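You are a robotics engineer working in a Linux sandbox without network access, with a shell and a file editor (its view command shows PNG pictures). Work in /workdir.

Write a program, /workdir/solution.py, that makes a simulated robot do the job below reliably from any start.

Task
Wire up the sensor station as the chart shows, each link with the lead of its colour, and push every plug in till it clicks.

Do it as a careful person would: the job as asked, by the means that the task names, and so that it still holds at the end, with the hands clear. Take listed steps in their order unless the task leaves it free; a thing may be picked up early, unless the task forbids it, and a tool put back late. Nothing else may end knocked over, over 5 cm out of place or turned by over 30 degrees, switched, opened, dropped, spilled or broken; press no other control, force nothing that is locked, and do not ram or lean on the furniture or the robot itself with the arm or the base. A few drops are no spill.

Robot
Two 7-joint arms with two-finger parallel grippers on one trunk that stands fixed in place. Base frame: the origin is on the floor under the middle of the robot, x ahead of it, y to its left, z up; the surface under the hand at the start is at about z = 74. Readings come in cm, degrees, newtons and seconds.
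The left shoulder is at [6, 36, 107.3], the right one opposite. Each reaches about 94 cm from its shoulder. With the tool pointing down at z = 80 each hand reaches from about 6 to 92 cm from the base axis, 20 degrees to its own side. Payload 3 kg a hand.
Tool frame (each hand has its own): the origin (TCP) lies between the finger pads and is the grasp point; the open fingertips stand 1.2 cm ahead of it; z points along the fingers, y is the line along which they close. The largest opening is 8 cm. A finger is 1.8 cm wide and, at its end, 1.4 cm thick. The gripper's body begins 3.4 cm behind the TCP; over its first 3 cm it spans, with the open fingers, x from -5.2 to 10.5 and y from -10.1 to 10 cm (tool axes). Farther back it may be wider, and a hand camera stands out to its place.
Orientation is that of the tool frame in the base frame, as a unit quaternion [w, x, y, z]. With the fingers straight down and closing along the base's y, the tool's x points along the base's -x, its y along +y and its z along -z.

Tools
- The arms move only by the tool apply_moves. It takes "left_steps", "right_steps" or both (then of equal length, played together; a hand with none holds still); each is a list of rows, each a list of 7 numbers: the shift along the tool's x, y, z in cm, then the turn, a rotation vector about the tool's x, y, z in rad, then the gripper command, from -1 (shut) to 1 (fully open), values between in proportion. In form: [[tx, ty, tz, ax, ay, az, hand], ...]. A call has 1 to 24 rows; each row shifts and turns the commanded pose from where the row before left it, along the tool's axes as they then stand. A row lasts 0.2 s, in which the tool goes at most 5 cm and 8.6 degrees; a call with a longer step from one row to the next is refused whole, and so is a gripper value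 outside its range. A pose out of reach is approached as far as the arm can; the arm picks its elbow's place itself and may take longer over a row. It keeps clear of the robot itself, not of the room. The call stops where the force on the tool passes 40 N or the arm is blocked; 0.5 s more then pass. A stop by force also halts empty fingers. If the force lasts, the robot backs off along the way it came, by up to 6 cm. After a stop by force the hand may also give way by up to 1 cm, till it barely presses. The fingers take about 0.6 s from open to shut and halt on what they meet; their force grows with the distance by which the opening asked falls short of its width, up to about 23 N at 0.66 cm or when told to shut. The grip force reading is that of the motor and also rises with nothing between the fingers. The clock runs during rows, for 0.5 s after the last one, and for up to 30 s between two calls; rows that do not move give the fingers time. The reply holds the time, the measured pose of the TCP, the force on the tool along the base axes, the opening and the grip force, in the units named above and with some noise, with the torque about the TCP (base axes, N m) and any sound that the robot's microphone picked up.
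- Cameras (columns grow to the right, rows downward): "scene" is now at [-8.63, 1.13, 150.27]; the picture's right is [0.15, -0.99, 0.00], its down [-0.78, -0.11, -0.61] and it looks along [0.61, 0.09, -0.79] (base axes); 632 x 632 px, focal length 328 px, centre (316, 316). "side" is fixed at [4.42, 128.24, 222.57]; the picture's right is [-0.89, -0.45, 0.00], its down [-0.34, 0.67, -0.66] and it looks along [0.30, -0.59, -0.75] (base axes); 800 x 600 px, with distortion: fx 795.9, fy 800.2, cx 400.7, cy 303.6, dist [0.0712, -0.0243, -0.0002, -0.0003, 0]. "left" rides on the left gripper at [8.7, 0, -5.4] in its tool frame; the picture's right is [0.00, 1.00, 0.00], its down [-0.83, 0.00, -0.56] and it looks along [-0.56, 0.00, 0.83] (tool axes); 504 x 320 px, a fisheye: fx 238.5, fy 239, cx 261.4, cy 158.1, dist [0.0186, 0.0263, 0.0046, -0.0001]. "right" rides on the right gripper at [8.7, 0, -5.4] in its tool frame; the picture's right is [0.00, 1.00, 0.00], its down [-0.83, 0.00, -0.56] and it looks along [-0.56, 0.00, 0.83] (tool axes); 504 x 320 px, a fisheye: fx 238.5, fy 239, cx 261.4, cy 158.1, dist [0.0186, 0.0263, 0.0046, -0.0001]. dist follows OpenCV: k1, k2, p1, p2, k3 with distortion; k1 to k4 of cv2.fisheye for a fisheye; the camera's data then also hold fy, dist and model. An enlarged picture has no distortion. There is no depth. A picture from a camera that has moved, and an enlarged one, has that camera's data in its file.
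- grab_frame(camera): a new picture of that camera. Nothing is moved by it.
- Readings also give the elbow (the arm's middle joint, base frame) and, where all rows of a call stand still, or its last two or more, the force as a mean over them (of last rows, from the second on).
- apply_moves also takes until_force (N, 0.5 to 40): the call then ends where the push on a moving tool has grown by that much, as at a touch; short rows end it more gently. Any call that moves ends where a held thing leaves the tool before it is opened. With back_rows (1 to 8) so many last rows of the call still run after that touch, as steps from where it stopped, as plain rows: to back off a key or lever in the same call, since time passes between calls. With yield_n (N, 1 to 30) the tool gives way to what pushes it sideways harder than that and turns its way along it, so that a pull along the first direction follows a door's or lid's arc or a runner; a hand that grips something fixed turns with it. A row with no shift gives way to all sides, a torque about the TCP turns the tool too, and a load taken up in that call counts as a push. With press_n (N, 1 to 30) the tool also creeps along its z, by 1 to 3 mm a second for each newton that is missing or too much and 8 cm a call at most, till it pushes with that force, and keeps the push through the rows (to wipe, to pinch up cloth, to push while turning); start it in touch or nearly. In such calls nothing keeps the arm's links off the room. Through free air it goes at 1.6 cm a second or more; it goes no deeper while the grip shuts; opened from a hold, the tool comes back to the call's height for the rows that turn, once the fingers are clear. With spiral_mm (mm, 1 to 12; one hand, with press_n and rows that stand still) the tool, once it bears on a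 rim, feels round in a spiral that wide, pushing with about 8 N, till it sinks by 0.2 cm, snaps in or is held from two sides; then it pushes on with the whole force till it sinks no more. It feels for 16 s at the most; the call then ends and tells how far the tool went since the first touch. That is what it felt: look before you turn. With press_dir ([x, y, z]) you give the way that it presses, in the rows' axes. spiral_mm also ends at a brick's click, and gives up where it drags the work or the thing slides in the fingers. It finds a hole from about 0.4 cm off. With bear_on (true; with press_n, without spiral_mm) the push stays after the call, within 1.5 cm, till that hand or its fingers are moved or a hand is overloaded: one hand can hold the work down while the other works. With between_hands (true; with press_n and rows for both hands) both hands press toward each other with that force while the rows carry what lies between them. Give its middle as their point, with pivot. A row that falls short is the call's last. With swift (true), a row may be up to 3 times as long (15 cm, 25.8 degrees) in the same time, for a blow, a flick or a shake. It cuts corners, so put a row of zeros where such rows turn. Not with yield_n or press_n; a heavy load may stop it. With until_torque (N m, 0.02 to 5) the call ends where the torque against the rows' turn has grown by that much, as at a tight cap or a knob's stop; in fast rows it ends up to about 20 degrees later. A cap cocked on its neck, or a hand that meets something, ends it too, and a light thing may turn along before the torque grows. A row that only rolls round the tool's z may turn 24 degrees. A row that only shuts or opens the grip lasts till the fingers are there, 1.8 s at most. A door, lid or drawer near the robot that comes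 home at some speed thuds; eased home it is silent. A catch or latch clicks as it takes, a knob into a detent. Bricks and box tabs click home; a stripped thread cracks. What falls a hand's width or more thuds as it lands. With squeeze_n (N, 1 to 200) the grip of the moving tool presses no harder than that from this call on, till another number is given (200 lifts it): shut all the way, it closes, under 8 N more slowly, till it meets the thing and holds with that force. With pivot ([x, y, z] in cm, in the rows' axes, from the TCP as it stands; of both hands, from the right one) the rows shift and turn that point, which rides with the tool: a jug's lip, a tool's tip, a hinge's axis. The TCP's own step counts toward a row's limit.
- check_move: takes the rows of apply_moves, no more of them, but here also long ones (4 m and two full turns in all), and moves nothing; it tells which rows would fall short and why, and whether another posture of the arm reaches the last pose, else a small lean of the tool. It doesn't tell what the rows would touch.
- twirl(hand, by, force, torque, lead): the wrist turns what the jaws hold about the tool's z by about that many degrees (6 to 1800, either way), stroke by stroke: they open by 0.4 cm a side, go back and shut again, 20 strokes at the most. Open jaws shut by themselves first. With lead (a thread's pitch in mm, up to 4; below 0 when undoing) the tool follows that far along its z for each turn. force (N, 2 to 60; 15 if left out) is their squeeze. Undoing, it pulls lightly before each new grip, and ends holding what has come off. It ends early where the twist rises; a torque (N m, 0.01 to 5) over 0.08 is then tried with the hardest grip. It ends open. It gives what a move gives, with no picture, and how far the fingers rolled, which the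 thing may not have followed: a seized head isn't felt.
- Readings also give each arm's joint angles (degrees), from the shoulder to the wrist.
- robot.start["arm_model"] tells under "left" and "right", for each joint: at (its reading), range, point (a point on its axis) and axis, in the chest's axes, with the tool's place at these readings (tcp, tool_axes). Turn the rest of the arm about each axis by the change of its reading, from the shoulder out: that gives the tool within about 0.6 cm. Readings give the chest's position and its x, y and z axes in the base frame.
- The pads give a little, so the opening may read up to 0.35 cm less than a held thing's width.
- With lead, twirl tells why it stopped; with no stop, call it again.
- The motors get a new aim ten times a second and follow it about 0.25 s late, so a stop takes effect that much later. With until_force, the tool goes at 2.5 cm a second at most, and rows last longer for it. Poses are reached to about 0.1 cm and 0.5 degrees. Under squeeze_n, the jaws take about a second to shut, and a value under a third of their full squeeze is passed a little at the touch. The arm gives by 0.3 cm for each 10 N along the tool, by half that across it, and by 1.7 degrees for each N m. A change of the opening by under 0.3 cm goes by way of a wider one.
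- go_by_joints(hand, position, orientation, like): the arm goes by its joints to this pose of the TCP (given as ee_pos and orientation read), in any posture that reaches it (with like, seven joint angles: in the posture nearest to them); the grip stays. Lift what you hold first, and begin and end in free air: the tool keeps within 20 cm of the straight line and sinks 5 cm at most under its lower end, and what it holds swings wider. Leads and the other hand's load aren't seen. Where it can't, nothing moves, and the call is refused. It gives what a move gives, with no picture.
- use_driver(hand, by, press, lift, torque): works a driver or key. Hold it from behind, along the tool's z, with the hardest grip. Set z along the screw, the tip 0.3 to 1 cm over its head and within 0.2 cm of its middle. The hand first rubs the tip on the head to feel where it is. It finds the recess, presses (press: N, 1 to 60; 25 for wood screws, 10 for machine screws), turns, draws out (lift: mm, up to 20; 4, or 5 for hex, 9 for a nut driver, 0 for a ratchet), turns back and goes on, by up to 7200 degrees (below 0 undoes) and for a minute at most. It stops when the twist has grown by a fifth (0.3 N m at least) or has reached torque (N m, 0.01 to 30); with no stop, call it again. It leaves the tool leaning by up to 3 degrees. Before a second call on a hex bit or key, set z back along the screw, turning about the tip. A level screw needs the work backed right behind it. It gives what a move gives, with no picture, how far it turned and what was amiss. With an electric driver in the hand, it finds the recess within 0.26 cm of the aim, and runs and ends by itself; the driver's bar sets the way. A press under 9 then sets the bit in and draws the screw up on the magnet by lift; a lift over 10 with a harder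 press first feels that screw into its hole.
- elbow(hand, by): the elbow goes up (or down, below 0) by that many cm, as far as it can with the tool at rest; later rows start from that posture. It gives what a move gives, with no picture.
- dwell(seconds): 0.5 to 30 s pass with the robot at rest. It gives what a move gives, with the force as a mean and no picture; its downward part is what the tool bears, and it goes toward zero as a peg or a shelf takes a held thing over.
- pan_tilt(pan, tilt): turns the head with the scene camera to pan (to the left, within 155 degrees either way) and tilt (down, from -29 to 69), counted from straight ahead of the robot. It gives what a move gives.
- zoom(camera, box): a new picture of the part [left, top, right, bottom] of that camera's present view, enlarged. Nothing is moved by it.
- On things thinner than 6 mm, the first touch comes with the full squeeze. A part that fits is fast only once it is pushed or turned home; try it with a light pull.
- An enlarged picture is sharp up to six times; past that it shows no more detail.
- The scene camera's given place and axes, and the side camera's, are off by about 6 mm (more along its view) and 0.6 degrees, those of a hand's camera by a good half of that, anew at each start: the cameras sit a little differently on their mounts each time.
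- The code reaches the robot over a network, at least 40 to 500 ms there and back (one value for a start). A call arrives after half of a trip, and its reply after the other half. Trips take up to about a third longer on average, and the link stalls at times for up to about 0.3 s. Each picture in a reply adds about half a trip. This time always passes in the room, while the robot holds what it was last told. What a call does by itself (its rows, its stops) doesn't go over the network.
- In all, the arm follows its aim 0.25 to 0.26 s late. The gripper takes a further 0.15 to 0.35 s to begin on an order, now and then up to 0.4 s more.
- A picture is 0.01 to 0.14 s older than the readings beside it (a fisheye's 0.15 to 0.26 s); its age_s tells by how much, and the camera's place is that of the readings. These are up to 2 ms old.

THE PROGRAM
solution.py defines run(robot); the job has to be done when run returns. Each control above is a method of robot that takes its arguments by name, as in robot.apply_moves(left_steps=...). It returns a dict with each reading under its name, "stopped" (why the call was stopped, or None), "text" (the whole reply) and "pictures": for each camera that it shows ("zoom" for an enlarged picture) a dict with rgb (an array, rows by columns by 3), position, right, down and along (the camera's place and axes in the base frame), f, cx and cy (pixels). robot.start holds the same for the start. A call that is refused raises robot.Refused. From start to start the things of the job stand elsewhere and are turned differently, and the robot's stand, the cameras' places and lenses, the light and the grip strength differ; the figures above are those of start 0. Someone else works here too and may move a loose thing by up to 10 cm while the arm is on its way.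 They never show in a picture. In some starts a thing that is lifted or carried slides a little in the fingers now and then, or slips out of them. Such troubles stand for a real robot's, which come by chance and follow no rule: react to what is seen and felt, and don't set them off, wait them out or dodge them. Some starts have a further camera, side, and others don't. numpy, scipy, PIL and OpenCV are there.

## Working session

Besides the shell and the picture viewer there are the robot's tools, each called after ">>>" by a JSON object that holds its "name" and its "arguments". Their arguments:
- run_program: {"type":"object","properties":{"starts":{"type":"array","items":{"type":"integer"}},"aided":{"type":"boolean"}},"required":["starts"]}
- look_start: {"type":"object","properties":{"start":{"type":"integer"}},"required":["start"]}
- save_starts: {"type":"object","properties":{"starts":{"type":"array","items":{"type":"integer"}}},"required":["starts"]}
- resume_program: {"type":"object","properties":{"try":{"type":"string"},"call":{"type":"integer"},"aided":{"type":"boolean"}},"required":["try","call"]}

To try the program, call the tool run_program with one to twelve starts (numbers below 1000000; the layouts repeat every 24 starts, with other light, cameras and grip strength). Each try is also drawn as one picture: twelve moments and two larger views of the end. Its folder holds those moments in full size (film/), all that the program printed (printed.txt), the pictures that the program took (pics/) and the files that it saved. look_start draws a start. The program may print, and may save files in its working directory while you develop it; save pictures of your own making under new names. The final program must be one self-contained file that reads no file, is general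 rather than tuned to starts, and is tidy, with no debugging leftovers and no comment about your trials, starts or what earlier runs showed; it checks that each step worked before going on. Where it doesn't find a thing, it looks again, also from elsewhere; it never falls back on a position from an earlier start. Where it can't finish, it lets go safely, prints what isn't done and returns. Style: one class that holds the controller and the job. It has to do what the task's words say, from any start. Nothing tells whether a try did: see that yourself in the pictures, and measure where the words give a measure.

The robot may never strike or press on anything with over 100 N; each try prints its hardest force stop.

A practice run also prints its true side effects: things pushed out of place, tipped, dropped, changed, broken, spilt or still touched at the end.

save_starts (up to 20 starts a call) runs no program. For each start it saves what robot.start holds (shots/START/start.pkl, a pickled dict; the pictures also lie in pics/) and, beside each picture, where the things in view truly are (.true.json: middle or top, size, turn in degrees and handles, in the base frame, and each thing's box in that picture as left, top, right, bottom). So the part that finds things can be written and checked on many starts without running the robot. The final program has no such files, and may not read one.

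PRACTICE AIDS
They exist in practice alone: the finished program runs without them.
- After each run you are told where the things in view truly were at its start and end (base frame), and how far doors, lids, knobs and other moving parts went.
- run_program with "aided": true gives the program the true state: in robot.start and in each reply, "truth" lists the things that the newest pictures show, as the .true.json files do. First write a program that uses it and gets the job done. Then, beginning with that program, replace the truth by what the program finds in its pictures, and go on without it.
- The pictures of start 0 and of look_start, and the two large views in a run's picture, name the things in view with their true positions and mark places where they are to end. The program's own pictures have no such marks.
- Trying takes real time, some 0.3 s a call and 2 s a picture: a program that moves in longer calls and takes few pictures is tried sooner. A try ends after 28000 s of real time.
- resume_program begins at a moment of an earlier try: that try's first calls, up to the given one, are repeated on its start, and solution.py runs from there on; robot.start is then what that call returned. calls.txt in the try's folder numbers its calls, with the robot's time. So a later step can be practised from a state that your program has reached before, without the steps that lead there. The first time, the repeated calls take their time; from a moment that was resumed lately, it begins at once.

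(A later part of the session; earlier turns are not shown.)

```bash
cd /workdir && ls && wc -l src/*.py && cat src/a_head.py src/b_motion.py src/c_camera.py
```

```text
__pycache__
build.sh
pics
runs
shots
solution.py
src
start0
tmp
    75 src/a_head.py
   132 src/b_motion.py
    87 src/c_camera.py
  1122 src/core.py
   196 src/d_station.py
    11 src/dev_collect.py
    58 src/dev_job.py
    15 src/dev_rec.py
   173 src/e_leads.py
   187 src/f_plan.py
     4 src/final_run.py
   200 src/g_hands.py
    72 src/h_job.py
  2332 total
"""Wires the sensor station as its chart shows.

Lengths are in cm and angles in degrees, in the base frame unless said otherwise.
The station frame has u into the sockets, v along their row to the left, and z up.
"""
import contextlib

import cv2
import numpy as np
from scipy.optimize import least_squares, linear_sum_assignment
from scipy.spatial import ConvexHull
from scipy.spatial.transform import Rotation

HANDS = ("left", "right")
SIDE = {"left": 1, "right": -1}
UP = np.array([0.0, 0.0, 1.0])
BENCH_Z = 74.0
SOCKET_RISE = 4.0            # of a socket over the bench; refined by the survey
HOLE_R, RING_R = 0.5, 1.05   # a socket's dark hole and its metal ring

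# A plug along its axis, from its middle: tail, coloured body, metal sleeve, pin.
TAIL, SHOULDER, SLEEVE, FRONT, TIP = -2.75, -1.55, 0.5, 1.75, 2.75
PLUG_R, PIN_R, CABLE_R = 0.75, 0.45, 0.23
LEAD_LENGTH = 46.0
# Spots on and round a plug: along its axis, across the line of sight, toward the camera.
PLUG_SPOTS = {part: np.array(spots) for part, spots in {
    "body": [(s, a, b) for s in (-1.5, -0.9, -0.3, 0.2) for a, b in ((-0.55, 0.5), (0, 0.75), (0.55, 0.5))],
    "tail": [(s, 0, 0.2) for s in (-2.2, -2.7, -3.2, -3.8)],
    "metal": [(s, a, b) for s in (0.85, 1.45) for a, b in ((-0.5, 0.5), (0, 0.7), (0.5, 0.5))] + [(2.3, 0, 0.3)],
    "beside": [(s, a, 0) for s in (-1.3, -0.4, 0.5, 1.4) for a in (-1.0, 1.0)],
    "ahead": [(2.6, -0.7, 0), (2.6, 0.7, 0), (3.9, -0.25, 0), (3.9, 0.25, 0)],
    "behind": [(s, a, 0) for s in (-2.7, -3.4) for a in (-0.65, 0.65)],
}.items()}
PLUG_WEIGHTS = (0.4, 0.15, 0.25, 0.2, 0.15, 0.1)
PLUG_SURE = 0.75

# The hand as boxes in the tool's axes: fingers, their roots, body, bulge, camera, wrist.
HAND_BOXES = (((-0.9, -2.7, -1.0), (0.9, 2.7, 1.2)), ((-1.5, -5.0, -3.4), (1.5, 5.0, -1.0)),
              ((-3.2, -10.2, -10.0), (3.2, 10.2, -3.4)), ((-5.2, -2.5, -8.0), (-3.2, 2.5, -4.2)),
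              ((7.0, -2.0, -7.0), (10.5, 2.0, -3.9)), ((-5.5, -5.5, -28.0), (5.5, 5.5, -10.0)))
LEEWAY = 0.7                 # the least distance that it keeps from the station
FINGER = 1.4                 # its thickness
TOUCH = 1.42                 # the TCP's height when the fingertips touch the bench
PLUG_TILT = 17.0             # the fingers lean this far toward the plug's tip
PLUG_HOLD = -0.85            # the TCP's place along the plug
PLUG_GAP, CABLE_GAP = 2.4, 2.0
HOVER = 7.5                  # from this high over a grasp the hand looks at it
STAND_OFF = 7.5              # of the TCP from the sockets while it travels along them
PARK_JOINTS = [-10.0, -44.0, -28.0, 150.0, -20.0, 72.0, -25.0]    # with the elbow up and back
MAP_STEP = 0.1
MOST_STEPS = 28


class Wiring:
    """The controller and the job."""

    def __init__(self, robot):
        self.robot = robot
        self.state = robot.start
        self.gap = {hand: 8.0 for hand in HANDS}
        self.sounds = []
        self.lenses = {hand: self.hand_lens(hand) for hand in HANDS}
        self.mount_error = {camera: np.zeros(6) for camera in HANDS + ("scene",)}
        self.shoulder = {hand: np.array([6.0, 36.0 * SIDE[hand], 107.3]) for hand in HANDS}
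        self.hand_points = np.vstack([self.box_points(*box) for box in HAND_BOXES])
        self.bench = BENCH_Z
        self.edges = None
        self.bench_tint = None
        self.sockets = None
        self.links = []
        self.plugged = set()     # sockets whose plug has clicked
        self.doubtful = set()    # sockets that may hold a plug that isn't home
        self.misses = []         # where grasps have been tried
        self.parked = set()

    # ------------------------------------------------------------------ motion

    @staticmethod
    def unit(v):
        return v / np.maximum(np.linalg.norm(v, axis=-1, keepdims=True), 1e-9)

    @staticmethod
    def heading(yaw):
        yaw = np.radians(yaw)
        return np.stack([np.cos(yaw), np.sin(yaw), np.zeros_like(yaw)], -1)

    @staticmethod
    def bearing(v):
        return np.degrees(np.arctan2(v[..., 1], v[..., 0]))

    @staticmethod
    def wrap(angle):
        return (angle + 180.0) % 360.0 - 180.0

    @classmethod
    def tool_axes(cls, yaw, tilt):
        """The tool's axes as columns: fingers down, leaning by tilt toward the heading yaw."""
        yaw, tilt = np.broadcast_arrays(np.asarray(yaw, float), np.radians(tilt))
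        ahead, tilt = cls.heading(yaw), tilt[..., None]
        z = ahead * np.sin(tilt) - UP * np.cos(tilt)
        y = np.cross(UP, ahead)
        return np.stack([np.cross(y, z), y, z], -1)

    def pose(self, hand):
        w, x, y, z = self.state[hand + "_orientation"]
        return np.array(self.state[hand + "_ee_pos"]), Rotation.from_quat([x, y, z, w]).as_matrix()

    def stance(self, hand):
        """The TCP, the yaw and the tilt as they are now."""
        place, axes = self.pose(hand)
        yaw = self.wrap(self.bearing(axes[:, 1]) - 90.0)
        return place, yaw, np.degrees(np.arcsin(axes[:, 2] @ self.heading(yaw)))

    def width(self, hand):
        return self.state[hand + "_gripper_width"]

    def call(self, control, **arguments):
        """Uses one of the robot's controls and keeps the sounds that it reports."""
        reply = getattr(self.robot, control)(**arguments)
        sounds = [line for line in reply["text"].splitlines() if line.startswith("heard")]
        self.sounds += sounds
        if any("pop" in sound for sound in sounds):    # some plug has left its catch
            self.doubtful |= self.plugged
        return reply

    def play(self, hand, steps, **options):
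        """Runs the steps (shift and turn); returns why they were stopped, if they were."""
        grip = self.gap[hand] / 4.0 - 1.0
        rows = [[float(x) for x in step] + [grip] for step in steps]
        self.parked.discard(hand)
        for first in range(0, len(rows), 24):
            self.state = self.call("apply_moves", **{hand + "_steps": rows[first:first + 24]}, **options)
            if self.state["stopped"]:
                break
        return self.state["stopped"]

    def heard(self, sound, since):
        return any(sound in line for line in self.sounds[since:])

    def move(self, hand, *stances, step=4.8, rest=0, **options):
        """Goes in straight lines through the stances (place, yaw, tilt)."""
        place, axes = self.pose(hand)
        start = self.stance(hand)
        steps = []
        for goal in stances:
            turn = np.hypot(goal[1] - start[1], goal[2] - start[2])
            count = int(max(1, np.ceil(np.linalg.norm(goal[0] - start[0]) / step), np.ceil(turn / 7.0)))
            for share in np.arange(1, count + 1) / count:
                there, yaw, tilt = (a + share * (np.asarray(b) - a) for a, b in zip(start, goal))
                turned = self.tool_axes(yaw, tilt)
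                twist = Rotation.from_matrix(axes.T @ turned).as_rotvec()
                twist *= min(1.0, 0.148 / max(np.linalg.norm(twist), 1e-9))
                steps.append(np.r_[axes.T @ (there - place), twist])
                place, axes = there, axes @ Rotation.from_rotvec(twist).as_matrix()
            start = goal
        return self.play(hand, steps + [np.zeros(6)] * rest, **options)

    def shift(self, hand, by, step=4.0, **options):
        """Shifts the tool without turning it."""
        count = int(max(1, np.ceil(np.linalg.norm(by) / step)))
        return self.play(hand, [np.r_[self.pose(hand)[1].T @ by / count, 0, 0, 0]] * count, **options)

    def settle(self, hand, goal, within=0.1):
        """Takes out what the arm is off from a stance in free air."""
        for _ in range(3):
            if np.linalg.norm(goal[0] - self.pose(hand)[0]) < within:
                break
            self.move(hand, (goal[0] + 0.25 * (self.pose(hand)[0] - goal[0]), *goal[1:]))
        return np.linalg.norm(goal[0] - self.pose(hand)[0]) < 0.5

    def set_gap(self, hand, gap):
        self.gap[hand] = gap
        self.play(hand, [np.zeros(6)] * 5)

    def travel(self, hand, goal, **options):
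        """Takes the empty hand to a stance, high over the station's modules."""
        place, yaw, tilt = self.stance(hand)
        height = self.bench + 17.0
        way = []
        if np.linalg.norm((goal[0] - place)[:2]) > 4.0 or abs(goal[1] - yaw) > 15.0:
            way.append((np.r_[place[:2], max(place[2], height)], yaw, tilt))
            way.append((np.r_[goal[0][:2], max(goal[0][2], height)], *goal[1:]))
        return self.move(hand, *way, goal, **options)

    def park(self):
        """Takes both arms out of the scene camera's view of the bench."""
        for hand in HANDS:
            if hand in self.parked:
                continue
            place, yaw, tilt = self.stance(hand)
            home = np.array([30.0, 60.0 * SIDE[hand], 110.0])
            self.move(hand, (np.r_[place[:2], max(place[2], self.bench + 17.0)], yaw, tilt), (home, 0.0, 0.0))
            if np.abs(np.subtract(self.state[hand + "_joint angles"], PARK_JOINTS)).max() > 35.0:
                with contextlib.suppress(self.robot.Refused):
                    self.state = self.call("go_by_joints", hand=hand, position=home.tolist(),
                                           orientation=[0.0, 0.0, 1.0, 0.0], like=PARK_JOINTS)
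            self.parked.add(hand)

    def spare_reach(self, hand, place, yaw, tilt):
        """How far stances lie within the arm's reach; below 0 where they don't."""
        arm = place - 21.0 * self.tool_axes(yaw, tilt)[..., 2] - self.shoulder[hand]
        axis = self.tool_axes(yaw, tilt)[..., 2]
        along = np.sum(arm * axis, -1)
        across = np.linalg.norm(arm - along[..., None] * axis, axis=-1)
        outward = SIDE[hand] * (yaw - self.bearing(arm))
        return np.minimum(69.8 - np.hypot(along, across - 8.8), 0.2 * (105.0 - np.maximum(outward, -outward - 40.0)))

    # ----------------------------------------------------------------- cameras

    @staticmethod
    def camera_axes(picture):
        return np.stack([picture["right"], picture["down"], picture["along"]], -1)

    @classmethod
    def corrected(cls, picture, error):
        """The picture with its camera shifted and turned by an error given in the camera's axes."""
        axes = cls.camera_axes(picture)
        right, down, along = (axes @ Rotation.from_rotvec(error[3:]).as_matrix()).T
        return dict(picture, position=picture["position"] + axes @ error[:3], right=right, down=down, along=along)

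    @classmethod
    def project(cls, picture, points):
        local = (np.asarray(points, float) - picture["position"]) @ cls.camera_axes(picture)
        if picture.get("model") == "fisheye":
            radius = np.maximum(np.linalg.norm(local[..., :2], axis=-1), 1e-9)
            angle = np.arctan2(radius, local[..., 2])
            scale = angle * np.polyval(np.r_[picture["dist"][::-1], 1.0], angle ** 2) / radius
        else:
            scale = 1.0 / np.maximum(local[..., 2], 1e-3)
        return local[..., :2] * scale[..., None] * picture["f"] + [picture["cx"], picture["cy"]]

    @staticmethod
    def sample(image, pixels, outside=0.0):
        """The image's values at pixels given as (column, row) in the last axis."""
        flat = np.clip(pixels.reshape(-1, 2), -1e4, 1e4).astype(np.float32) - 0.5
        padded = np.vstack([flat, np.zeros((-len(flat) % 1024, 2), np.float32)]).reshape(-1, 1024, 2)
        values = cv2.remap(image, padded, None, cv2.INTER_LINEAR, borderValue=(outside,) * 4)
        return values.reshape(-1, *image.shape[2:])[:len(flat)].reshape(*pixels.shape[:-1], *image.shape[2:])

    @classmethod
    def colours_at(cls, pictures, points):
        """The colours of points, each from the picture that has it most central; NaN where none has it."""
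        colours = np.full(points.shape, np.nan, np.float32)
        best = np.full(points.shape[:-1], 0.497)
        for picture in pictures:
            pixels = cls.project(picture, points)
            offside = np.abs(pixels / picture["rgb"].shape[1::-1] - 0.5).max(-1)
            better = offside < best
            colours[better] = cls.sample(picture["rgb"].astype(np.float32), pixels)[better]
            best = np.minimum(best, offside)
        return colours

    @staticmethod
    def plane(corner, right, down, size, step):
        """A grid of points on a plane, as rows and columns."""
        columns, rows = (np.arange(round(length / step)) * step for length in size)
        return corner + columns[None, :, None] * right + rows[:, None, None] * down

    def hand_lens(self, hand):
        """The hand's camera in the tool's own axes."""
        lens = dict(self.state["pictures"][hand])
        place, axes = self.pose(hand)
        lens["position"] = lens["position"] - place
        return dict(lens, **{key: axes.T @ lens[key] for key in ("position", "right", "down", "along")})

    def turn_head(self, pan, tilt):
        self.call("pan_tilt", pan=pan, tilt=tilt)
        self.lenses["scene"] = self.call("grab_frame", camera="scene")["pictures"]["scene"]

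    def zoom(self, camera, points):
        """An enlarged picture that takes in the points."""
        lens, free_side = self.lenses[camera], -UP
        if camera in HANDS:
            place, axes = self.pose(camera)
            points = (np.asarray(points) - place) @ axes
            free_side = axes @ [0.68, 0.0, 0.73]    # the fingers hide what lies on the other side
        pixels = self.project(lens, points).reshape(-1, 2)
        size = np.array(lens["rgb"].shape[1::-1])
        half = np.clip(np.ptp(pixels, axis=0).max() / 2, size.max() / 12, size.min() / 2)
        middle = np.clip((pixels.min(0) + pixels.max(0)) / 2, half, size - half)
        box = [int(x) for x in np.r_[middle - half, middle + half]]
        picture = self.call("zoom", camera=camera, box=box)["pictures"]["zoom"]
        return self.corrected({**picture, "free side": free_side}, self.mount_error[camera])

    def aim(self, hand, target, yaw, tilt, distance, elevation):
        """The stance from which the hand's camera sees the target from this far and this high."""
        elevation = np.radians(elevation)
        eye = target + distance * (UP * np.sin(elevation) - self.heading(yaw) * np.cos(elevation))
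        return eye - self.tool_axes(yaw, tilt) @ self.lenses[hand]["position"], yaw, tilt

    @staticmethod
    def corners(middle, *half):
        return np.asarray(middle) + np.array(half) * (np.indices((2, 2, 2)).reshape(3, -1).T * 2 - 1)
```

```bash
cd /workdir && cat src/d_station.py src/e_leads.py
```

```text
    # ------------------------------------------------------- station and chart

    def set_sockets(self, sockets):
        """Keeps the sockets, ordered from right to left, and the station frame that they give."""
        self.sockets = sockets
        self.origin = sockets.mean(0) * [1, 1, 0]
        self.facing = -np.degrees(np.arctan(np.polyfit(sockets[:, 1], sockets[:, 0], 1)[0]))
        self.inward, self.across = self.heading(self.facing), self.heading(self.facing + 90.0)
        self.frame = np.stack([self.inward, self.across, UP], -1)
        first, last = self.local(sockets[[0, -1]])[:, 1]
        level = sockets[:, 2].mean()
        self.bench = bench = level - SOCKET_RISE
        self.solids = np.array([
            [[0.0, first - 3.3, bench], [6.4, last + 3.3, level + 4.0]],     # modules
            [[2.6, first - 1.7, bench], [5.8, last + 1.7, level + 8.5]],     # what stands on them
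            [[6.1, first - 4.5, bench], [10.6, last + 4.5, level + 2.2]],    # rail
            [[10.5, first - 4.2, bench], [14.0, last + 4.2, bench + 1.0]],  # its feet
            [[14.3, first + 0.3, bench], [37.0, last - 0.3, level + 4.3]],   # the chart's plinth
            [[15.5, first + 1.0, bench], [37.0, last - 1.0, level + 31.0]],  # chart
        ])

    def local(self, points):
        return (points - self.origin) @ self.frame

    def world(self, points):
        return np.asarray(points, float) @ self.frame.T + self.origin

    @staticmethod
    def ring_match(colours, step):
        """How much each place of a front view looks like a socket: a dark hole in an even ring."""
        grey = np.nan_to_num(colours).mean(-1)
        half = int(RING_R / step) + 1
        radius = np.hypot(*np.mgrid[-half:half + 1, -half:half + 1]) * step
        weight = np.clip((0.9 * RING_R - radius) / step + 0.5, 0, 1)
        weight /= weight.sum()
        shape = np.clip((radius - HOLE_R) / max(step, 0.1) + 0.5, 0, 1)
        shape -= np.sum(shape * weight)
        shape /= np.sqrt(np.sum(shape ** 2 * weight))
        mean = cv2.filter2D(grey, -1, weight)
        spread = np.maximum(cv2.filter2D(grey ** 2, -1, weight) - mean ** 2, 0)
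        return cv2.filter2D(grey, -1, shape * weight) / np.sqrt(spread + 30.0)

    @staticmethod
    def peaks(image, least, apart):
        """Rows and columns of the image's peaks, the highest first."""
        top = cv2.dilate(image, np.ones((apart, apart), np.uint8))
        found = np.argwhere((image >= top) & (image > least))
        return found[np.argsort(-image[tuple(found.T)])]

    def socket_row(self, pictures):
        """The longest level row of sockets in the scene camera's pictures."""
        eye, step = pictures[0]["position"], 0.08
        grid = self.plane(np.array([70.0, 75.0, 94.0]), -np.array([0, 1.0, 0]), -UP, (135.0, 36.0), step)
        colours = self.colours_at(pictures, grid)
        match = np.max([self.ring_match(colours, step * scale) for scale in (0.85, 1.0, 1.18)], 0)
        found = self.peaks(match, 0.72, 31)[:60]
        rays = grid[tuple(found.T)] - eye
        points = eye + rays * ((BENCH_Z + SOCKET_RISE - eye[2]) / rays[:, 2:])
        best, best_score = points[:0], 0.0
        for i, j in zip(*np.triu_indices(len(points), 1)):
            line = self.unit(points[j] - points[i])
            near = np.flatnonzero(np.abs(np.cross(points - points[i], line)[:, 2]) < 0.35)
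            near = near[np.argsort(points[near, 1])]
            for run in np.split(near, np.flatnonzero(np.diff(points[near, 1]) > 12.0) + 1):
                score = np.sum(match[tuple(found[run].T)] - 0.6)
                if abs(line[1]) > 0.85 and score > best_score:
                    best, best_score = points[run], score
        return best

    def socket_pixel(self, picture, socket, search):
        """Where the picture shows the socket that is expected there, or None."""
        step, half = 0.04, search + RING_R
        grid = self.plane(socket + half * (self.across + UP), -self.across, -UP, (2 * half, 2 * half), step)
        match = self.ring_match(self.colours_at([picture], grid), step)
        match[np.linalg.norm(grid - socket, axis=-1) > search] = 0
        if match.max() < 0.8:
            return None
        weight = np.maximum(match - (match.max() - 0.1), 0)
        return self.project(picture, np.tensordot(weight, grid, 2) / weight.sum())

    @staticmethod
    def word_image(colours):
        """The print on a plain patch, cut out and scaled to one size, for comparing words."""
        grey = np.nan_to_num(colours).mean(-1).astype(np.float32)
        ink = np.abs(grey - np.median(np.r_[grey[0], grey[-1], grey[:, 0], grey[:, -1]]))
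        ink = np.clip(ink / max(np.percentile(ink, 97), 1.0), 0, 1)
        rows = np.flatnonzero((ink > 0.5).mean(1) > 0.08)
        rows = max(np.split(rows, np.flatnonzero(np.diff(rows) > 1) + 1), key=len)
        if len(rows) < 3:
            return np.zeros((24, 120), np.float32)
        ink = ink[rows[0]:rows[-1] + 1]
        columns = np.flatnonzero((ink > 0.5).any(0))
        word = cv2.resize(ink[:, columns[0]:columns[-1] + 1], (120, 24), interpolation=cv2.INTER_AREA)
        word = cv2.GaussianBlur(word, (0, 0), 1.2)
        word -= word.mean()
        return word / max(np.linalg.norm(word), 1e-6)

    def chart_links(self, picture):
        """The chart's links: the words in the two boxes and the colour of the line between them."""
        rgb = picture["rgb"].astype(np.float32)
        darkest = cv2.GaussianBlur(rgb.min(-1), (0, 0), 0.6)
        paper = cv2.morphologyEx(darkest, cv2.MORPH_CLOSE, np.ones((21, 21), np.uint8))
        bright = (darkest > 0.8 * paper).astype(np.uint8)
        boxes = []
        contours, nesting = cv2.findContours(bright, cv2.RETR_CCOMP, cv2.CHAIN_APPROX_NONE)
        for contour, (_, _, child, parent) in zip(contours, nesting[0]):
            area = cv2.contourArea(contour)
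            if parent >= 0 or child < 0 or not 0.002 < area / bright.size < 0.05:
                continue
            quad = cv2.approxPolyDP(contour, 0.03 * cv2.arcLength(contour, True), True)[:, 0]
            if len(quad) != 4 or abs(cv2.contourArea(quad) / area - 1) > 0.15:
                continue
            quad = quad[np.argsort(quad[:, 0])]
            quad = np.vstack([side[np.argsort(side[:, 1])] for side in (quad[:2], quad[2:])]).astype(np.float32)
            flat = cv2.getPerspectiveTransform(quad, np.float32([[0, 0], [0, 100], [240, 0], [240, 100]]))
            word = self.word_image(cv2.warpPerspective(rgb, flat, (240, 100))[12:-12, 7:-7])
            boxes.append((quad[:2].mean(0), quad[2:].mean(0), word))
        links = []
        for _, start, first_word in sorted(boxes, key=lambda box: box[1][1]):
            for end, _, second_word in boxes:
                if end[0] - start[0] < 20:
                    continue
                line = start + np.linspace(0.1, 0.9, 40)[:, None] * (end - start) + 0.5
                band = line[:, None] + np.arange(-3, 4)[:, None] * [0, 1]
                shade = self.sample(darkest / np.maximum(paper, 1), band)
                if np.mean(shade.min(1) < 0.88) > 0.95:
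                    colour = np.median(self.sample(rgb, band[:, shade.mean(0).argmin()]), 0)
                    links.append({"words": (first_word, second_word), "colour": colour})
        return links

    def read_station(self):
        """Finds the sockets, reads the chart and matches its words with the sockets' labels."""
        self.park()
        for attempt, head in enumerate(((5.0, 42.0), (15.0, 36.0), (-5.0, 48.0))):
            self.turn_head(*head)
            sockets = self.socket_row([self.zoom("scene", self.corners([70, y, 78], 6, 22, 1))
                                       for y in (-28, 10, 48)])
            if len(sockets) < 2:
                continue
            self.set_sockets(sockets)
            margin = 2.0 + 5.0 * attempt
            chart = [[u, v * (self.solids[4, 1, 1] + margin), z] for v in (-1, 1)
                     for u, z in ((14, BENCH_Z + 8 - margin), (36, BENCH_Z + 34 + margin))]
            links = self.chart_links(self.zoom("scene", self.world(chart)))
            if not links or 2 * len(links) != len(sockets):
                continue
            pictures = [self.zoom("scene", part[:, None] + self.corners([0, 0, 0], 1, 4, 3))
                        for part in np.array_split(sockets, 2)]
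            labels = [self.word_image(self.colours_at(pictures, self.plane(
                socket + 2.55 * self.across + 3.3 * UP, -self.across, -UP, (5.1, 2.0), 0.025))) for socket in sockets]
            words = [word for link in links for word in link["words"]]
            alike = np.array([[np.sum(word * label) for label in labels] for word in words])
            rows, chosen = linear_sum_assignment(-alike)
            if alike[rows, chosen].min() > 0.45:
                self.links = [{"sockets": [int(s) for s in pair], "colour": link["colour"]}
                              for link, pair in zip(links, chosen.reshape(-1, 2))]
                return pictures
        raise RuntimeError("the chart and the sockets' labels could not be read")

    def adjust(self, sightings, sockets, socket_doubt, camera_doubt):
        """The camera's error and the sockets' places that best explain the sightings."""
        def misfit(x):
            places = sockets + x[6:].reshape(-1, 3)
            parts = [(self.project(self.corrected(picture, x[:6]), places[index]) - pixel) / (0.002 * picture["f"])
                     for picture, index, pixel in sightings]
            return np.concatenate(parts + [x[:6] / camera_doubt, x[6:] / socket_doubt])

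        x = least_squares(misfit, np.zeros(6 + sockets.size), loss="soft_l1", x_scale="jac").x
        return x[:6], sockets + x[6:].reshape(-1, 3)

    def survey(self, scene_pictures):
        """Measures the sockets with the hands' cameras, and with them each camera's error."""
        sockets = self.sockets.copy()
        views = ((0, 15, 30, 40), (0, 22, 21, 28), (-30, 15, 23, 42), (30, 15, 23, 42), (0, 0, 23, 54),
                 (-15, 20, 26, 35), (15, 20, 26, 35), (0, 10, 27, 48))
        for hand, part in zip(("right", "left"), np.array_split(np.arange(len(sockets)), 2)):
            sightings = []
            for count, (yaw, *view) in enumerate(views, 1):
                stance = self.aim(hand, sockets[part].mean(0), self.facing + yaw, *view)
                self.move(hand, stance, rest=2)
                picture = self.zoom(hand, sockets[part][:, None] + self.corners([0, 0, 0], 1, 3, 2))
                pixels = [self.socket_pixel(picture, socket, 2.4) for socket in sockets[part]]
                sightings += [(picture, i, pixel) for i, pixel in enumerate(pixels) if pixel is not None]
                if count >= 5 and np.bincount([s[1] for s in sightings], minlength=len(part)).min() >= 4:
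                    break
            if np.bincount([s[1] for s in sightings], minlength=len(part)).min() < 2:
                raise RuntimeError(f"the {hand} hand's camera does not find the sockets")
            self.mount_error[hand], sockets[part] = self.adjust(sightings, sockets[part], 3.0,
                                                                [0.3, 0.3, 0.5, 0.006, 0.006, 0.006])
            self.park()
        sightings = [(picture, i, self.socket_pixel(picture, socket, 1.0))
                     for picture in scene_pictures for i, socket in enumerate(self.sockets)]
        self.mount_error["scene"], _ = self.adjust([s for s in sightings if s[2] is not None], sockets, 0.01,
                                                   [0.6, 0.6, 1.0, 0.01, 0.01, 0.01])
        self.set_sockets(sockets)


    # ------------------------------------------------------- finding the leads

    @staticmethod
    def tint(rgb):
        """The colour without its brightness."""
        logs = np.log(rgb + 8.0)
        return logs[..., [0, 2]] - logs[..., 1:2]

    @staticmethod
    def likeness(tints, wanted):
        """How far tints, counted from the bench's, agree with the wanted one, from 0 to 1."""
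        ratio = (tints[..., 0] + 1j * tints[..., 1]) / complex(*wanted)
        off = np.abs(np.angle(ratio, deg=True))
        return (np.clip(ratio.real / 0.75, 0, 1) * np.clip((29.0 - off) / 14.0, 0, 1)).astype(np.float32)

    @staticmethod
    def cells(view, points):
        """Where the top view shows the points."""
        eye, corner = view["eye"], view["corner"]
        flat = eye + (points - eye) * ((corner[2] - eye[2]) / (points[..., 2:] - eye[2]))
        return (flat - corner)[..., :2] / MAP_STEP + 0.5

    def inland(self, points):
        """How far points lie inside the bench's edge."""
        return -(points[..., :2] @ self.edges[:, :2].T + self.edges[:, 2]).max(-1)

    def outline_bench(self, grid, colours, seen):
        """Keeps the bench's edges and the leads' tints as they stand out from its own."""
        middle = seen & (np.abs(self.local(grid)[..., 0]) < 15.0)
        tints, light = self.tint(colours), colours.sum(-1)
        self.bench_tint = np.median(tints[middle], 0)
        top = seen & (np.linalg.norm(tints - self.bench_tint, axis=-1) < 0.12) & (light > 0.8 * np.median(light[middle]))
        top = cv2.morphologyEx(top.astype(np.uint8), cv2.MORPH_OPEN, np.ones((15, 15), np.uint8))
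        _, parts, sizes, _ = cv2.connectedComponentsWithStats(top)
        top = (top > 0) & (sizes[parts, cv2.CC_STAT_AREA] * MAP_STEP ** 2 > 300.0)
        self.edges = ConvexHull(grid[::5, ::5][top[::5, ::5], :2]).equations
        for link in self.links:
            link["tint"] = self.tint(link["colour"]) - self.bench_tint

    def top_view(self, pictures, middle, half):
        """Maps of the bench from pictures taken at one place: each lead, bare metal, and anything at all."""
        corner = np.r_[middle[:2] - half, self.bench + CABLE_R]
        grid = self.plane(corner, np.eye(3)[0], np.eye(3)[1], 2 * np.asarray(half), MAP_STEP)
        view = {"corner": corner, "eye": pictures[0]["position"], "pictures": pictures}
        colours = self.colours_at(pictures, grid)
        seen = np.isfinite(colours[..., 0]).astype(np.uint8)
        for low, high in self.solids:
            box = self.world(self.corners((low + high) / 2, *((high - low) / 2 + 0.3)))
            box[:, 2] = np.minimum(box[:, 2], view["eye"][2] - 2.0)
            cv2.fillConvexPoly(seen, cv2.convexHull(self.cells(view, box).astype(np.int32)), 0)
        seen = (seen > 0) & ((grid - view["eye"]) @ pictures[0]["free side"] > 0)
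        colours = np.nan_to_num(colours)
        if self.edges is None:
            self.outline_bench(grid, colours, seen)
        seen &= self.inland(grid[:, :, :2]) > 0.3
        tints = self.tint(colours)
        own = np.median(tints[seen], 0) if seen.any() else np.ones(2)
        tints = (tints - own) * seen[..., None]
        view["leads"] = [self.likeness(tints, link["tint"]) for link in self.links]
        view["seen"] = seen.astype(np.float32)
        view["metal"] = self.likeness(tints, -0.7 * own)
        view["things"] = np.clip(np.linalg.norm(tints, axis=-1) / 0.4, 0, 1).astype(np.float32)
        return view

    def look(self):
        """A top view of the whole bench, from the head."""
        self.park()
        pictures = [self.zoom("scene", self.corners(self.world([2, v, self.bench]), 27, 23, 0)) for v in (-44, 0, 44)]
        return self.top_view(pictures, self.world([2, 0, 0]), (29.0, 68.0))

    def look_down(self, hand, middle, half):
        """A top view of a patch of the bench, from a hand."""
        return self.top_view([self.zoom(hand, self.corners(middle, half, half, 0))], middle, (1.5 * half,) * 2)

    def looks_from_hands(self):
        """Top views of the bench beside and before the station, one after another, from the hands."""
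        for hand in HANDS:
            for u, v, yaw in ((12.0, 36.0, -50.0), (-6.0, 46.0, 0.0), (-10.0, 14.0, 0.0)):
                middle = self.world([u, v * SIDE[hand], self.bench])
                self.travel(hand, self.aim(hand, middle, self.facing + yaw * SIDE[hand], 0.0, 36.0, 65.0), rest=2)
                yield self.look_down(hand, middle, 17.0)
            self.park()

    def holds_lead(self, view, index, socket):
        """Whether the head's view shows a plug of that lead in the socket."""
        place = self.sockets[socket]
        face = self.plane(place + 1.5 * (self.across + UP), -self.across, -UP, (3.0, 3.0), 0.05)
        hole = self.ring_match(self.colours_at(view["pictures"], face), 0.05)[24:37, 24:37].max()
        body = self.colours_at(view["pictures"], place + (PLUG_SPOTS["body"] - [FRONT, 0, 0]) @ self.frame.T)
        return hole < 0.75 and self.likeness(self.tint(body) - self.bench_tint, self.links[index]["tint"]).mean() > 0.25

    def plug_match(self, view, index, places, yaws):
        """How well the view agrees with a plug of that lead at each place and yaw, from 0 to 1."""
        axis = self.heading(yaws)
        side = self.unit(np.cross(axis, view["eye"] - places))
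        frames = np.stack(np.broadcast_arrays(axis, side, np.cross(side, axis)), -2)
        lead, metal = view["leads"][index], view["metal"]

        def values(image, part):
            return self.sample(image, self.cells(view, places[..., None, :] + PLUG_SPOTS[part] @ frames))

        def clear(part):
            return (values(view["seen"], part) - np.maximum(values(lead, part), values(metal, part))).mean(-1)

        parts = [values(lead, "body").mean(-1), values(lead, "tail").mean(-1), values(metal, "metal").mean(-1),
                 clear("beside"), clear("ahead"), clear("behind")]
        return np.prod([(0.05 + 0.95 * part) ** power for part, power in zip(parts, PLUG_WEIGHTS)], 0)

    def find_plugs(self, view, index):
        """The plugs of a lead that lie on the bench, as (place, yaw, match), the surest first."""
        thick = cv2.GaussianBlur(view["leads"][index], (0, 0), 0.4 / MAP_STEP)[::3, ::3]
        spots = np.argwhere(thick > 0.6)
        spots = spots[np.argsort(-thick[tuple(spots.T)])[:600], ::-1] * 3 * MAP_STEP
        if not len(spots):
            return []
        yaws = np.tile(np.arange(-180.0, 180.0, 12.0), (len(spots), 1))
        bodies = view["corner"] + np.c_[spots, np.zeros(len(spots))]
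        bodies += (view["eye"] - bodies) * (PLUG_R - CABLE_R) / (view["eye"][2] - view["corner"][2])
        places = (bodies[:, None] + 0.5 * self.heading(yaws)).reshape(-1, 3)
        yaws = yaws.ravel()
        match = self.plug_match(view, index, places, yaws)
        nudges = np.indices((5, 5, 5)).reshape(3, -1).T - 2.0
        plugs = []
        while match.max() > 0.45 and len(plugs) < 6:
            place, yaw = places[match.argmax()], yaws[match.argmax()]
            match[np.linalg.norm(places - place, axis=-1) < 1.0] = 0
            for size in (0.2, 0.1, 0.05):
                near, turned = place + size * nudges * [1, 1, 0], yaw + 20.0 * size * nudges[:, 2]
                fine = self.plug_match(view, index, near, turned)
                weight = np.maximum(fine - 0.98 * fine.max(), 0) + 1e-9
                place, yaw = np.average(near, 0, weight), np.average(turned, 0, weight)
            offsets = (places - place) @ self.tool_axes(yaw, 0.0)
            match[(np.abs(offsets[:, 0]) < 4.0) & (np.abs(offsets[:, 1]) < 1.1)] = 0
            plugs.append((place, self.wrap(yaw), fine.max()))
        plugs.sort(key=lambda plug: -plug[2])
        return [plug for k, plug in enumerate(plugs) if plug[2] > PLUG_SURE
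                and all(np.linalg.norm(plug[0] - surer[0]) > 1.2 for surer in plugs[:k])]

    def trace(self, view, index, start, yaws):
        """Follows a lead's cable from a point on it, setting out along one of the yaws; a point to each cm."""
        ridge = cv2.GaussianBlur(view["leads"][index], (0, 0), 0.15 / MAP_STEP)
        yaws, turns = np.atleast_1d(yaws).astype(float), np.arange(-32.0, 33.0, 4.0)
        paths = np.tile(np.r_[start[:2], view["corner"][2]], (len(yaws), 1, 1))
        scores, best, best_score = np.zeros(len(yaws)), paths[0], 0.0
        for _ in range(int(LEAD_LENGTH) + 6):
            yaws = yaws[:, None] + turns
            steps = paths[:, -1, None, None] + self.heading(yaws)[:, :, None] * np.array([[0.33], [0.67], [1.0]])
            gains = self.sample(ridge, self.cells(view, steps)).mean(-1) - 0.3 - (turns / 70.0) ** 2
            scores, ends, yaws = (scores[:, None] + gains).ravel(), steps[:, :, -1].reshape(-1, 3), yaws.ravel()
            order = np.argsort(-scores)[:1000]
            _, firsts = np.unique(np.round(np.c_[ends[order, :2] / 0.2, yaws[order] / 8.0]), axis=0, return_index=True)
            kept = order[np.sort(firsts)[:150]]
            paths = np.concatenate([paths[kept // len(turns)], ends[kept, None]], 1)
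            scores, yaws = scores[kept], yaws[kept]
            if scores[0] > best_score:
                best, best_score = paths[0], scores[0]
            elif scores[0] < best_score - 1.5:
                break
        return best

    def loose_traces(self, view, index):
        """The stretches of a lead's cable that the view shows, the longest first."""
        lead = view["leads"][index]
        thin = cv2.GaussianBlur(lead, (0, 0), 0.2 / MAP_STEP) - cv2.GaussianBlur(lead, (0, 0), 0.6 / MAP_STEP)
        seeds = self.peaks(thin, 0.15, 31)[:40, ::-1] * MAP_STEP + view["corner"][:2]
        traces = []
        while len(seeds) and len(traces) < 8:
            half = self.trace(view, index, seeds[0], np.arange(0, 360, 20))
            whole = self.trace(view, index, half[-1], self.bearing(half[-2] - half[-1])) if len(half) > 1 else half
            traces.append(whole)
            seeds = seeds[np.linalg.norm(seeds[:, None] - np.vstack([half, whole])[:, :2], axis=-1).min(1) > 1.0]
        return sorted((trace for trace in traces if len(trace) >= 7), key=len, reverse=True)
```

```bash
cd /workdir && cat src/f_plan.py
```

```text
    # ---------------------------------------------------------------- planning

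    @staticmethod
    def box_points(low, high):
        """Points on the faces of a box."""
        lines = [np.linspace(a, b, int(np.ceil((b - a) / 2.4)) + 1) for a, b in zip(low, high)]
        points = np.stack(np.meshgrid(*lines), -1).reshape(-1, 3)
        return points[((points == low) | (points == high)).any(1)]

    def clearance(self, place, yaw, tilt):
        """How far the hand at these stances stays from the station and the plugs in it."""
        axes = (self.frame.T @ self.tool_axes(yaw, tilt)).swapaxes(-1, -2)
        points = (self.local(place)[..., None, :] + self.hand_points @ axes).astype(np.float32)
        points = np.ascontiguousarray(np.moveaxis(points, -1, 0))
        plugs = [self.local(self.sockets[i]) + [[-7.0, -0.6, -4.0], [0.0, 0.6, 0.6]] for i in self.plugged]
        gaps = [np.max([np.maximum(a - x, x - b) for a, b, x in zip(low, high, points)], 0).min(-1)
                for low, high in np.float32([*self.solids, *plugs])]
        return np.min(gaps, 0)

    def margin(self, hand, *stance):
        """What stances have to spare in reach and clearance; below 0 where they can't be taken."""
        return np.minimum(self.spare_reach(hand, *stance), self.clearance(*stance) - LEEWAY)

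    def way_clearance(self, *stances):
        """The least clearance on the straight way through the stances."""
        shares = np.linspace(0, 1, 9)
        return min(self.clearance(*(a + np.multiply.outer(shares, b - a) for a, b in zip(start, end))).min()
                   for start, end in zip(stances, stances[1:]))

    def outside(self, places):
        """How far places lie before or beside the station."""
        local = self.local(places)
        return np.maximum(-local[..., 0], np.abs(local[..., 1]) - self.solids[2, 1, 1])

    def cover(self, view, image, place, yaw, inner, outer):
        """The most that the map shows on two strips beside a grasp, where the fingers go."""
        axes = self.tool_axes(yaw, 0.0)
        across = np.linspace(inner + 0 * yaw, outer, 7, axis=-1)
        strips = place[..., None, :] + np.concatenate([across, -across], -1)[..., None] * axes[..., None, :, 1]
        points = strips[..., None, :] + np.linspace(-1.1, 1.0, 6)[:, None] * axes[..., None, None, :, 0]
        return self.sample(cv2.blur(image, (3, 3)), self.cells(view, points)).max((-2, -1))

    def girth(self, view, place, yaw, radius):
        """Half the width that a rod of this radius has in the top view, with its blur."""
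        sight = view["eye"] - place
        slant = np.sum(sight * self.heading(yaw + 90.0), -1) / sight[..., 2]
        return np.hypot(1.0, slant) * (radius + 0.25 + 0.0025 * np.linalg.norm(sight, axis=-1))

    def low_stance(self, place, yaw, tilt):
        return place * [1, 1, 0] + (self.bench + TOUCH) * UP, yaw, tilt

    def plug_stance(self, place, yaw):
        return self.low_stance(place + PLUG_HOLD * self.heading(yaw), yaw, PLUG_TILT)

    def plug_cover(self, view, place, yaw):
        return self.cover(view, view["things"], place + PLUG_HOLD * self.heading(yaw), yaw,
                          self.girth(view, place, yaw, PLUG_R + 0.1), PLUG_GAP / 2 + FINGER + 0.1)

    def open_sockets(self, index):
        return [i for i in self.links[index]["sockets"] if i not in self.plugged]

    def anchors(self, index):
        """The places of the sockets that already hold the lead."""
        return [self.sockets[i] for i in self.links[index]["sockets"] if i in self.plugged]

    def plug_margins(self, index, place, yaw):
        """For each hand, what it has to spare in taking a plug from there to its socket."""
        stance = self.plug_stance(place, yaw)
        sockets = self.sockets[self.open_sockets(index)] + (PLUG_HOLD - FRONT) * self.inward
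        spare = [np.minimum(self.spare_reach(hand, *stance),
                            4.0 * self.spare_reach(hand, sockets, self.facing, PLUG_TILT).min()) for hand in HANDS]
        return np.minimum(spare, np.minimum(self.clearance(*stance) - LEEWAY, self.inland(place) - 1.0) + 0.01 * np.array(spare))

    def missed(self, places):
        """How many tries have failed close to these places."""
        return sum((np.linalg.norm((places - miss)[..., :2], axis=-1) < 1.6 for miss in self.misses), 0)

    def hand_for(self, view, index, plug):
        """The hand that can take the plug where it lies, or None."""
        margins = self.plug_margins(index, *plug[:2])
        free = self.plug_cover(view, *plug[:2]) < 0.6 and self.missed(plug[0]) < 2
        return HANDS[margins.argmax()] if free and margins.max() > 0 else None

    def cable_grasps(self, view, index, traces, costs):
        """The ways to take hold of the traced cable, as (hand, stance, gap, trace, point on it), the best first."""
        others = np.max([0 * view["metal"]] + [lead for i, lead in enumerate(view["leads"]) if i != index], 0)
        grasps = []
        for number, (trace, cost) in enumerate(zip(traces, costs)):
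            points, skews, backs, tilts = (x.ravel() for x in np.meshgrid(
                np.arange(1, len(trace) - 1), np.arange(-48.0, 49.0, 16.0), (0.0, 180.0), (3.0, 15.0, 28.0)))
            if not len(points):
                continue
            places = trace[points]
            yaws = self.wrap(self.bearing(trace[points + 1] - trace[points - 1]) + skews + backs)
            slant = np.radians(np.abs(skews))
            inner = 1.1 * np.tan(slant) + self.girth(view, places, yaws, CABLE_R + 0.1) / np.cos(slant)
            gaps = np.maximum(CABLE_GAP, 1.8 * np.tan(slant) + (2 * CABLE_R + 0.7) / np.cos(slant))
            cover = np.maximum(self.cover(view, view["things"], places, yaws, inner, gaps / 2 + FINGER + 0.1),
                               self.cover(view, others, places, yaws, 0.0, inner))
            usable = (cover < 0.6) & (self.inland(places) > 3.0)
            usable &= self.sample(view["leads"][index], self.cells(view, places)) > 0.4
            for socket in self.anchors(index):
                usable &= np.linalg.norm((places - socket)[:, :2], axis=-1) > 10.0
            points, skews, places, yaws, tilts, gaps = (x[usable] for x in (points, skews, places, yaws, tilts, gaps))
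            stances = self.low_stance(places - 0.012 * tilts[:, None] * self.heading(yaws), yaws, tilts)
            for hand in HANDS if usable.any() else ():
                margins = self.margin(hand, *stances)
                total = (cost[points] + (skews / 14.0) ** 2 + tilts / 10.0 + np.abs(yaws) / 60.0
                         - 2.0 * np.minimum(margins, 2.0) + 8.0 * self.missed(places))
                grasps += [(total[k], hand, tuple(x[k] for x in stances), gaps[k], number, points[k])
                           for k in np.flatnonzero(margins > 0)]
        return [grasp[1:] for grasp in sorted(grasps, key=lambda grasp: grasp[0])]

    def drag_goal(self, view, index, hand, stance, plug, between):
        """Where to take the cable so that the plug, this much cable away, comes to lie well: (cost, stance)."""
        hold, yaw, tilt = stance
        stiff = plug[2] > 0 and between < 11.0
        dx, dy, turns = (x.ravel() for x in np.meshgrid(*[np.arange(-30.0, 30.1, 2.5)] * 2,
                                                        np.arange(-120.0, 121.0, 30.0) if stiff else [0.0]))
        holds, lengths = hold + np.c_[dx, dy, 0 * dx], np.hypot(dx, dy)
        usable = (lengths > 4.0) & (self.inland(holds) > 4.0) & (self.spare_reach(hand, holds, yaw + turns, tilt) > 1.0)
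        for socket in self.anchors(index):
            tether = max(np.linalg.norm(hold - socket), LEAD_LENGTH - between - 7.0)
            usable &= np.linalg.norm(holds - socket, axis=-1) <= tether
        if not usable.any():
            return None
        holds, lengths, turns = holds[usable], lengths[usable], turns[usable]
        arm = (plug[0] - hold) * [1, 1, 0]
        if stiff:
            places = holds + np.linalg.norm(arm) * self.heading(self.bearing(arm) + turns)
            yaws = self.wrap(plug[1] + turns)
        else:
            arms = (plug[0] - holds) * [1, 1, 0]
            taut = np.linalg.norm(arms, axis=-1) > np.linalg.norm(arm)
            places = np.where(taut[:, None], holds + np.linalg.norm(arm) * self.unit(arms), plug[0])
            yaws = np.where(taut, self.bearing(arms), plug[1])
        places[:, 2] = self.bench + PLUG_R
        others = view["things"].copy()
        own = np.array([plug[0] + (TIP + 1.0) * self.heading(plug[1]), hold])
        cv2.line(others, *self.cells(view, own).astype(int), 0.0, int(2.8 / MAP_STEP))
        crowd = (self.cover(view, others, places, yaws, 0.0, 4.0) + self.cover(view, others, holds, yaw + turns, 0.0, 3.0)
                 + 0.5 * self.cover(view, others, (places + plug[0]) / 2, yaws, 0.0, 2.5))
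        margins = np.min([self.plug_margins(index, places, yaws).max(0), self.inland(places) - 9.0,
                          self.outside(places) - 6.0], 0)
        costs = (0.15 * lengths + 0.02 * np.abs(turns) + 0.03 * np.abs(self.wrap(yaws - self.facing))
                 + 4.0 * crowd + 3.0 * np.maximum((4.5 if stiff else 7.0) - margins, 0))
        for k in np.argsort(costs)[:150]:
            goal = (holds[k], yaw + turns[k], tilt)
            if self.way_clearance(stance, goal) >= LEEWAY:
                return costs[k], goal
        return None

    def lost_plug(self, index, traces, plugs):
        """A guess where a plug lies that isn't seen, and the cable that leads away from it."""
        known = [plug[0] for plug in plugs] + self.anchors(index)
        ends = [way for trace in traces for way in (trace, trace[::-1])
                if all(np.linalg.norm((way[0] - place)[:2]) > 5.0 for place in known)]
        way = max(ends or [traces[0], traces[0][::-1]], key=lambda way: self.inland(way[0]))
        unseen = np.clip(LEAD_LENGTH + 6.0 - sum(map(len, traces)), 3.0, 20.0)
        yaw = self.bearing(way[0] - way[3])
        return (way[0] + unseen * self.heading(yaw), yaw, 0.0), way

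    def plan_drag(self, view, index, plugs, plug):
        """How to drag a plug (None for one that isn't seen) into the open by its cable: (cost, hand, stance, goal)."""
        traces = self.loose_traces(view, index)
        if plug is not None:
            own = self.trace(view, index, plug[0] + TAIL * self.heading(plug[1]), plug[1] + 180.0)
        elif traces:
            plug, own = self.lost_plug(index, traces, plugs)
        else:
            return None
        lengths = [np.linalg.norm(own[0] - plug[0]) + np.arange(len(own))]
        lengths += [np.linalg.norm(trace - plug[0], axis=-1) + 25.0 for trace in traces]
        plans, tried = [], []
        for hand, stance, _, number, point in self.cable_grasps(view, index, [own] + traces,
                                                             [np.abs(length - 4.0) for length in lengths]):
            if any(hand == other and np.linalg.norm(stance[0] - place) < 4.0 and abs(stance[1] - yaw) < 90.0
                   for other, (place, yaw, _) in tried):
                continue
            tried.append((hand, stance))
            goal = self.drag_goal(view, index, hand, stance, plug, lengths[number][point])
            if goal:
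                plans.append((goal[0] + 3.0 * len(tried) + 0.2 * lengths[number][point], hand, stance, goal[1]))
            if len(tried) == 5 or goal and goal[0] < 9.0:
                break
        return min(plans, key=lambda plan: plan[0], default=None)
```

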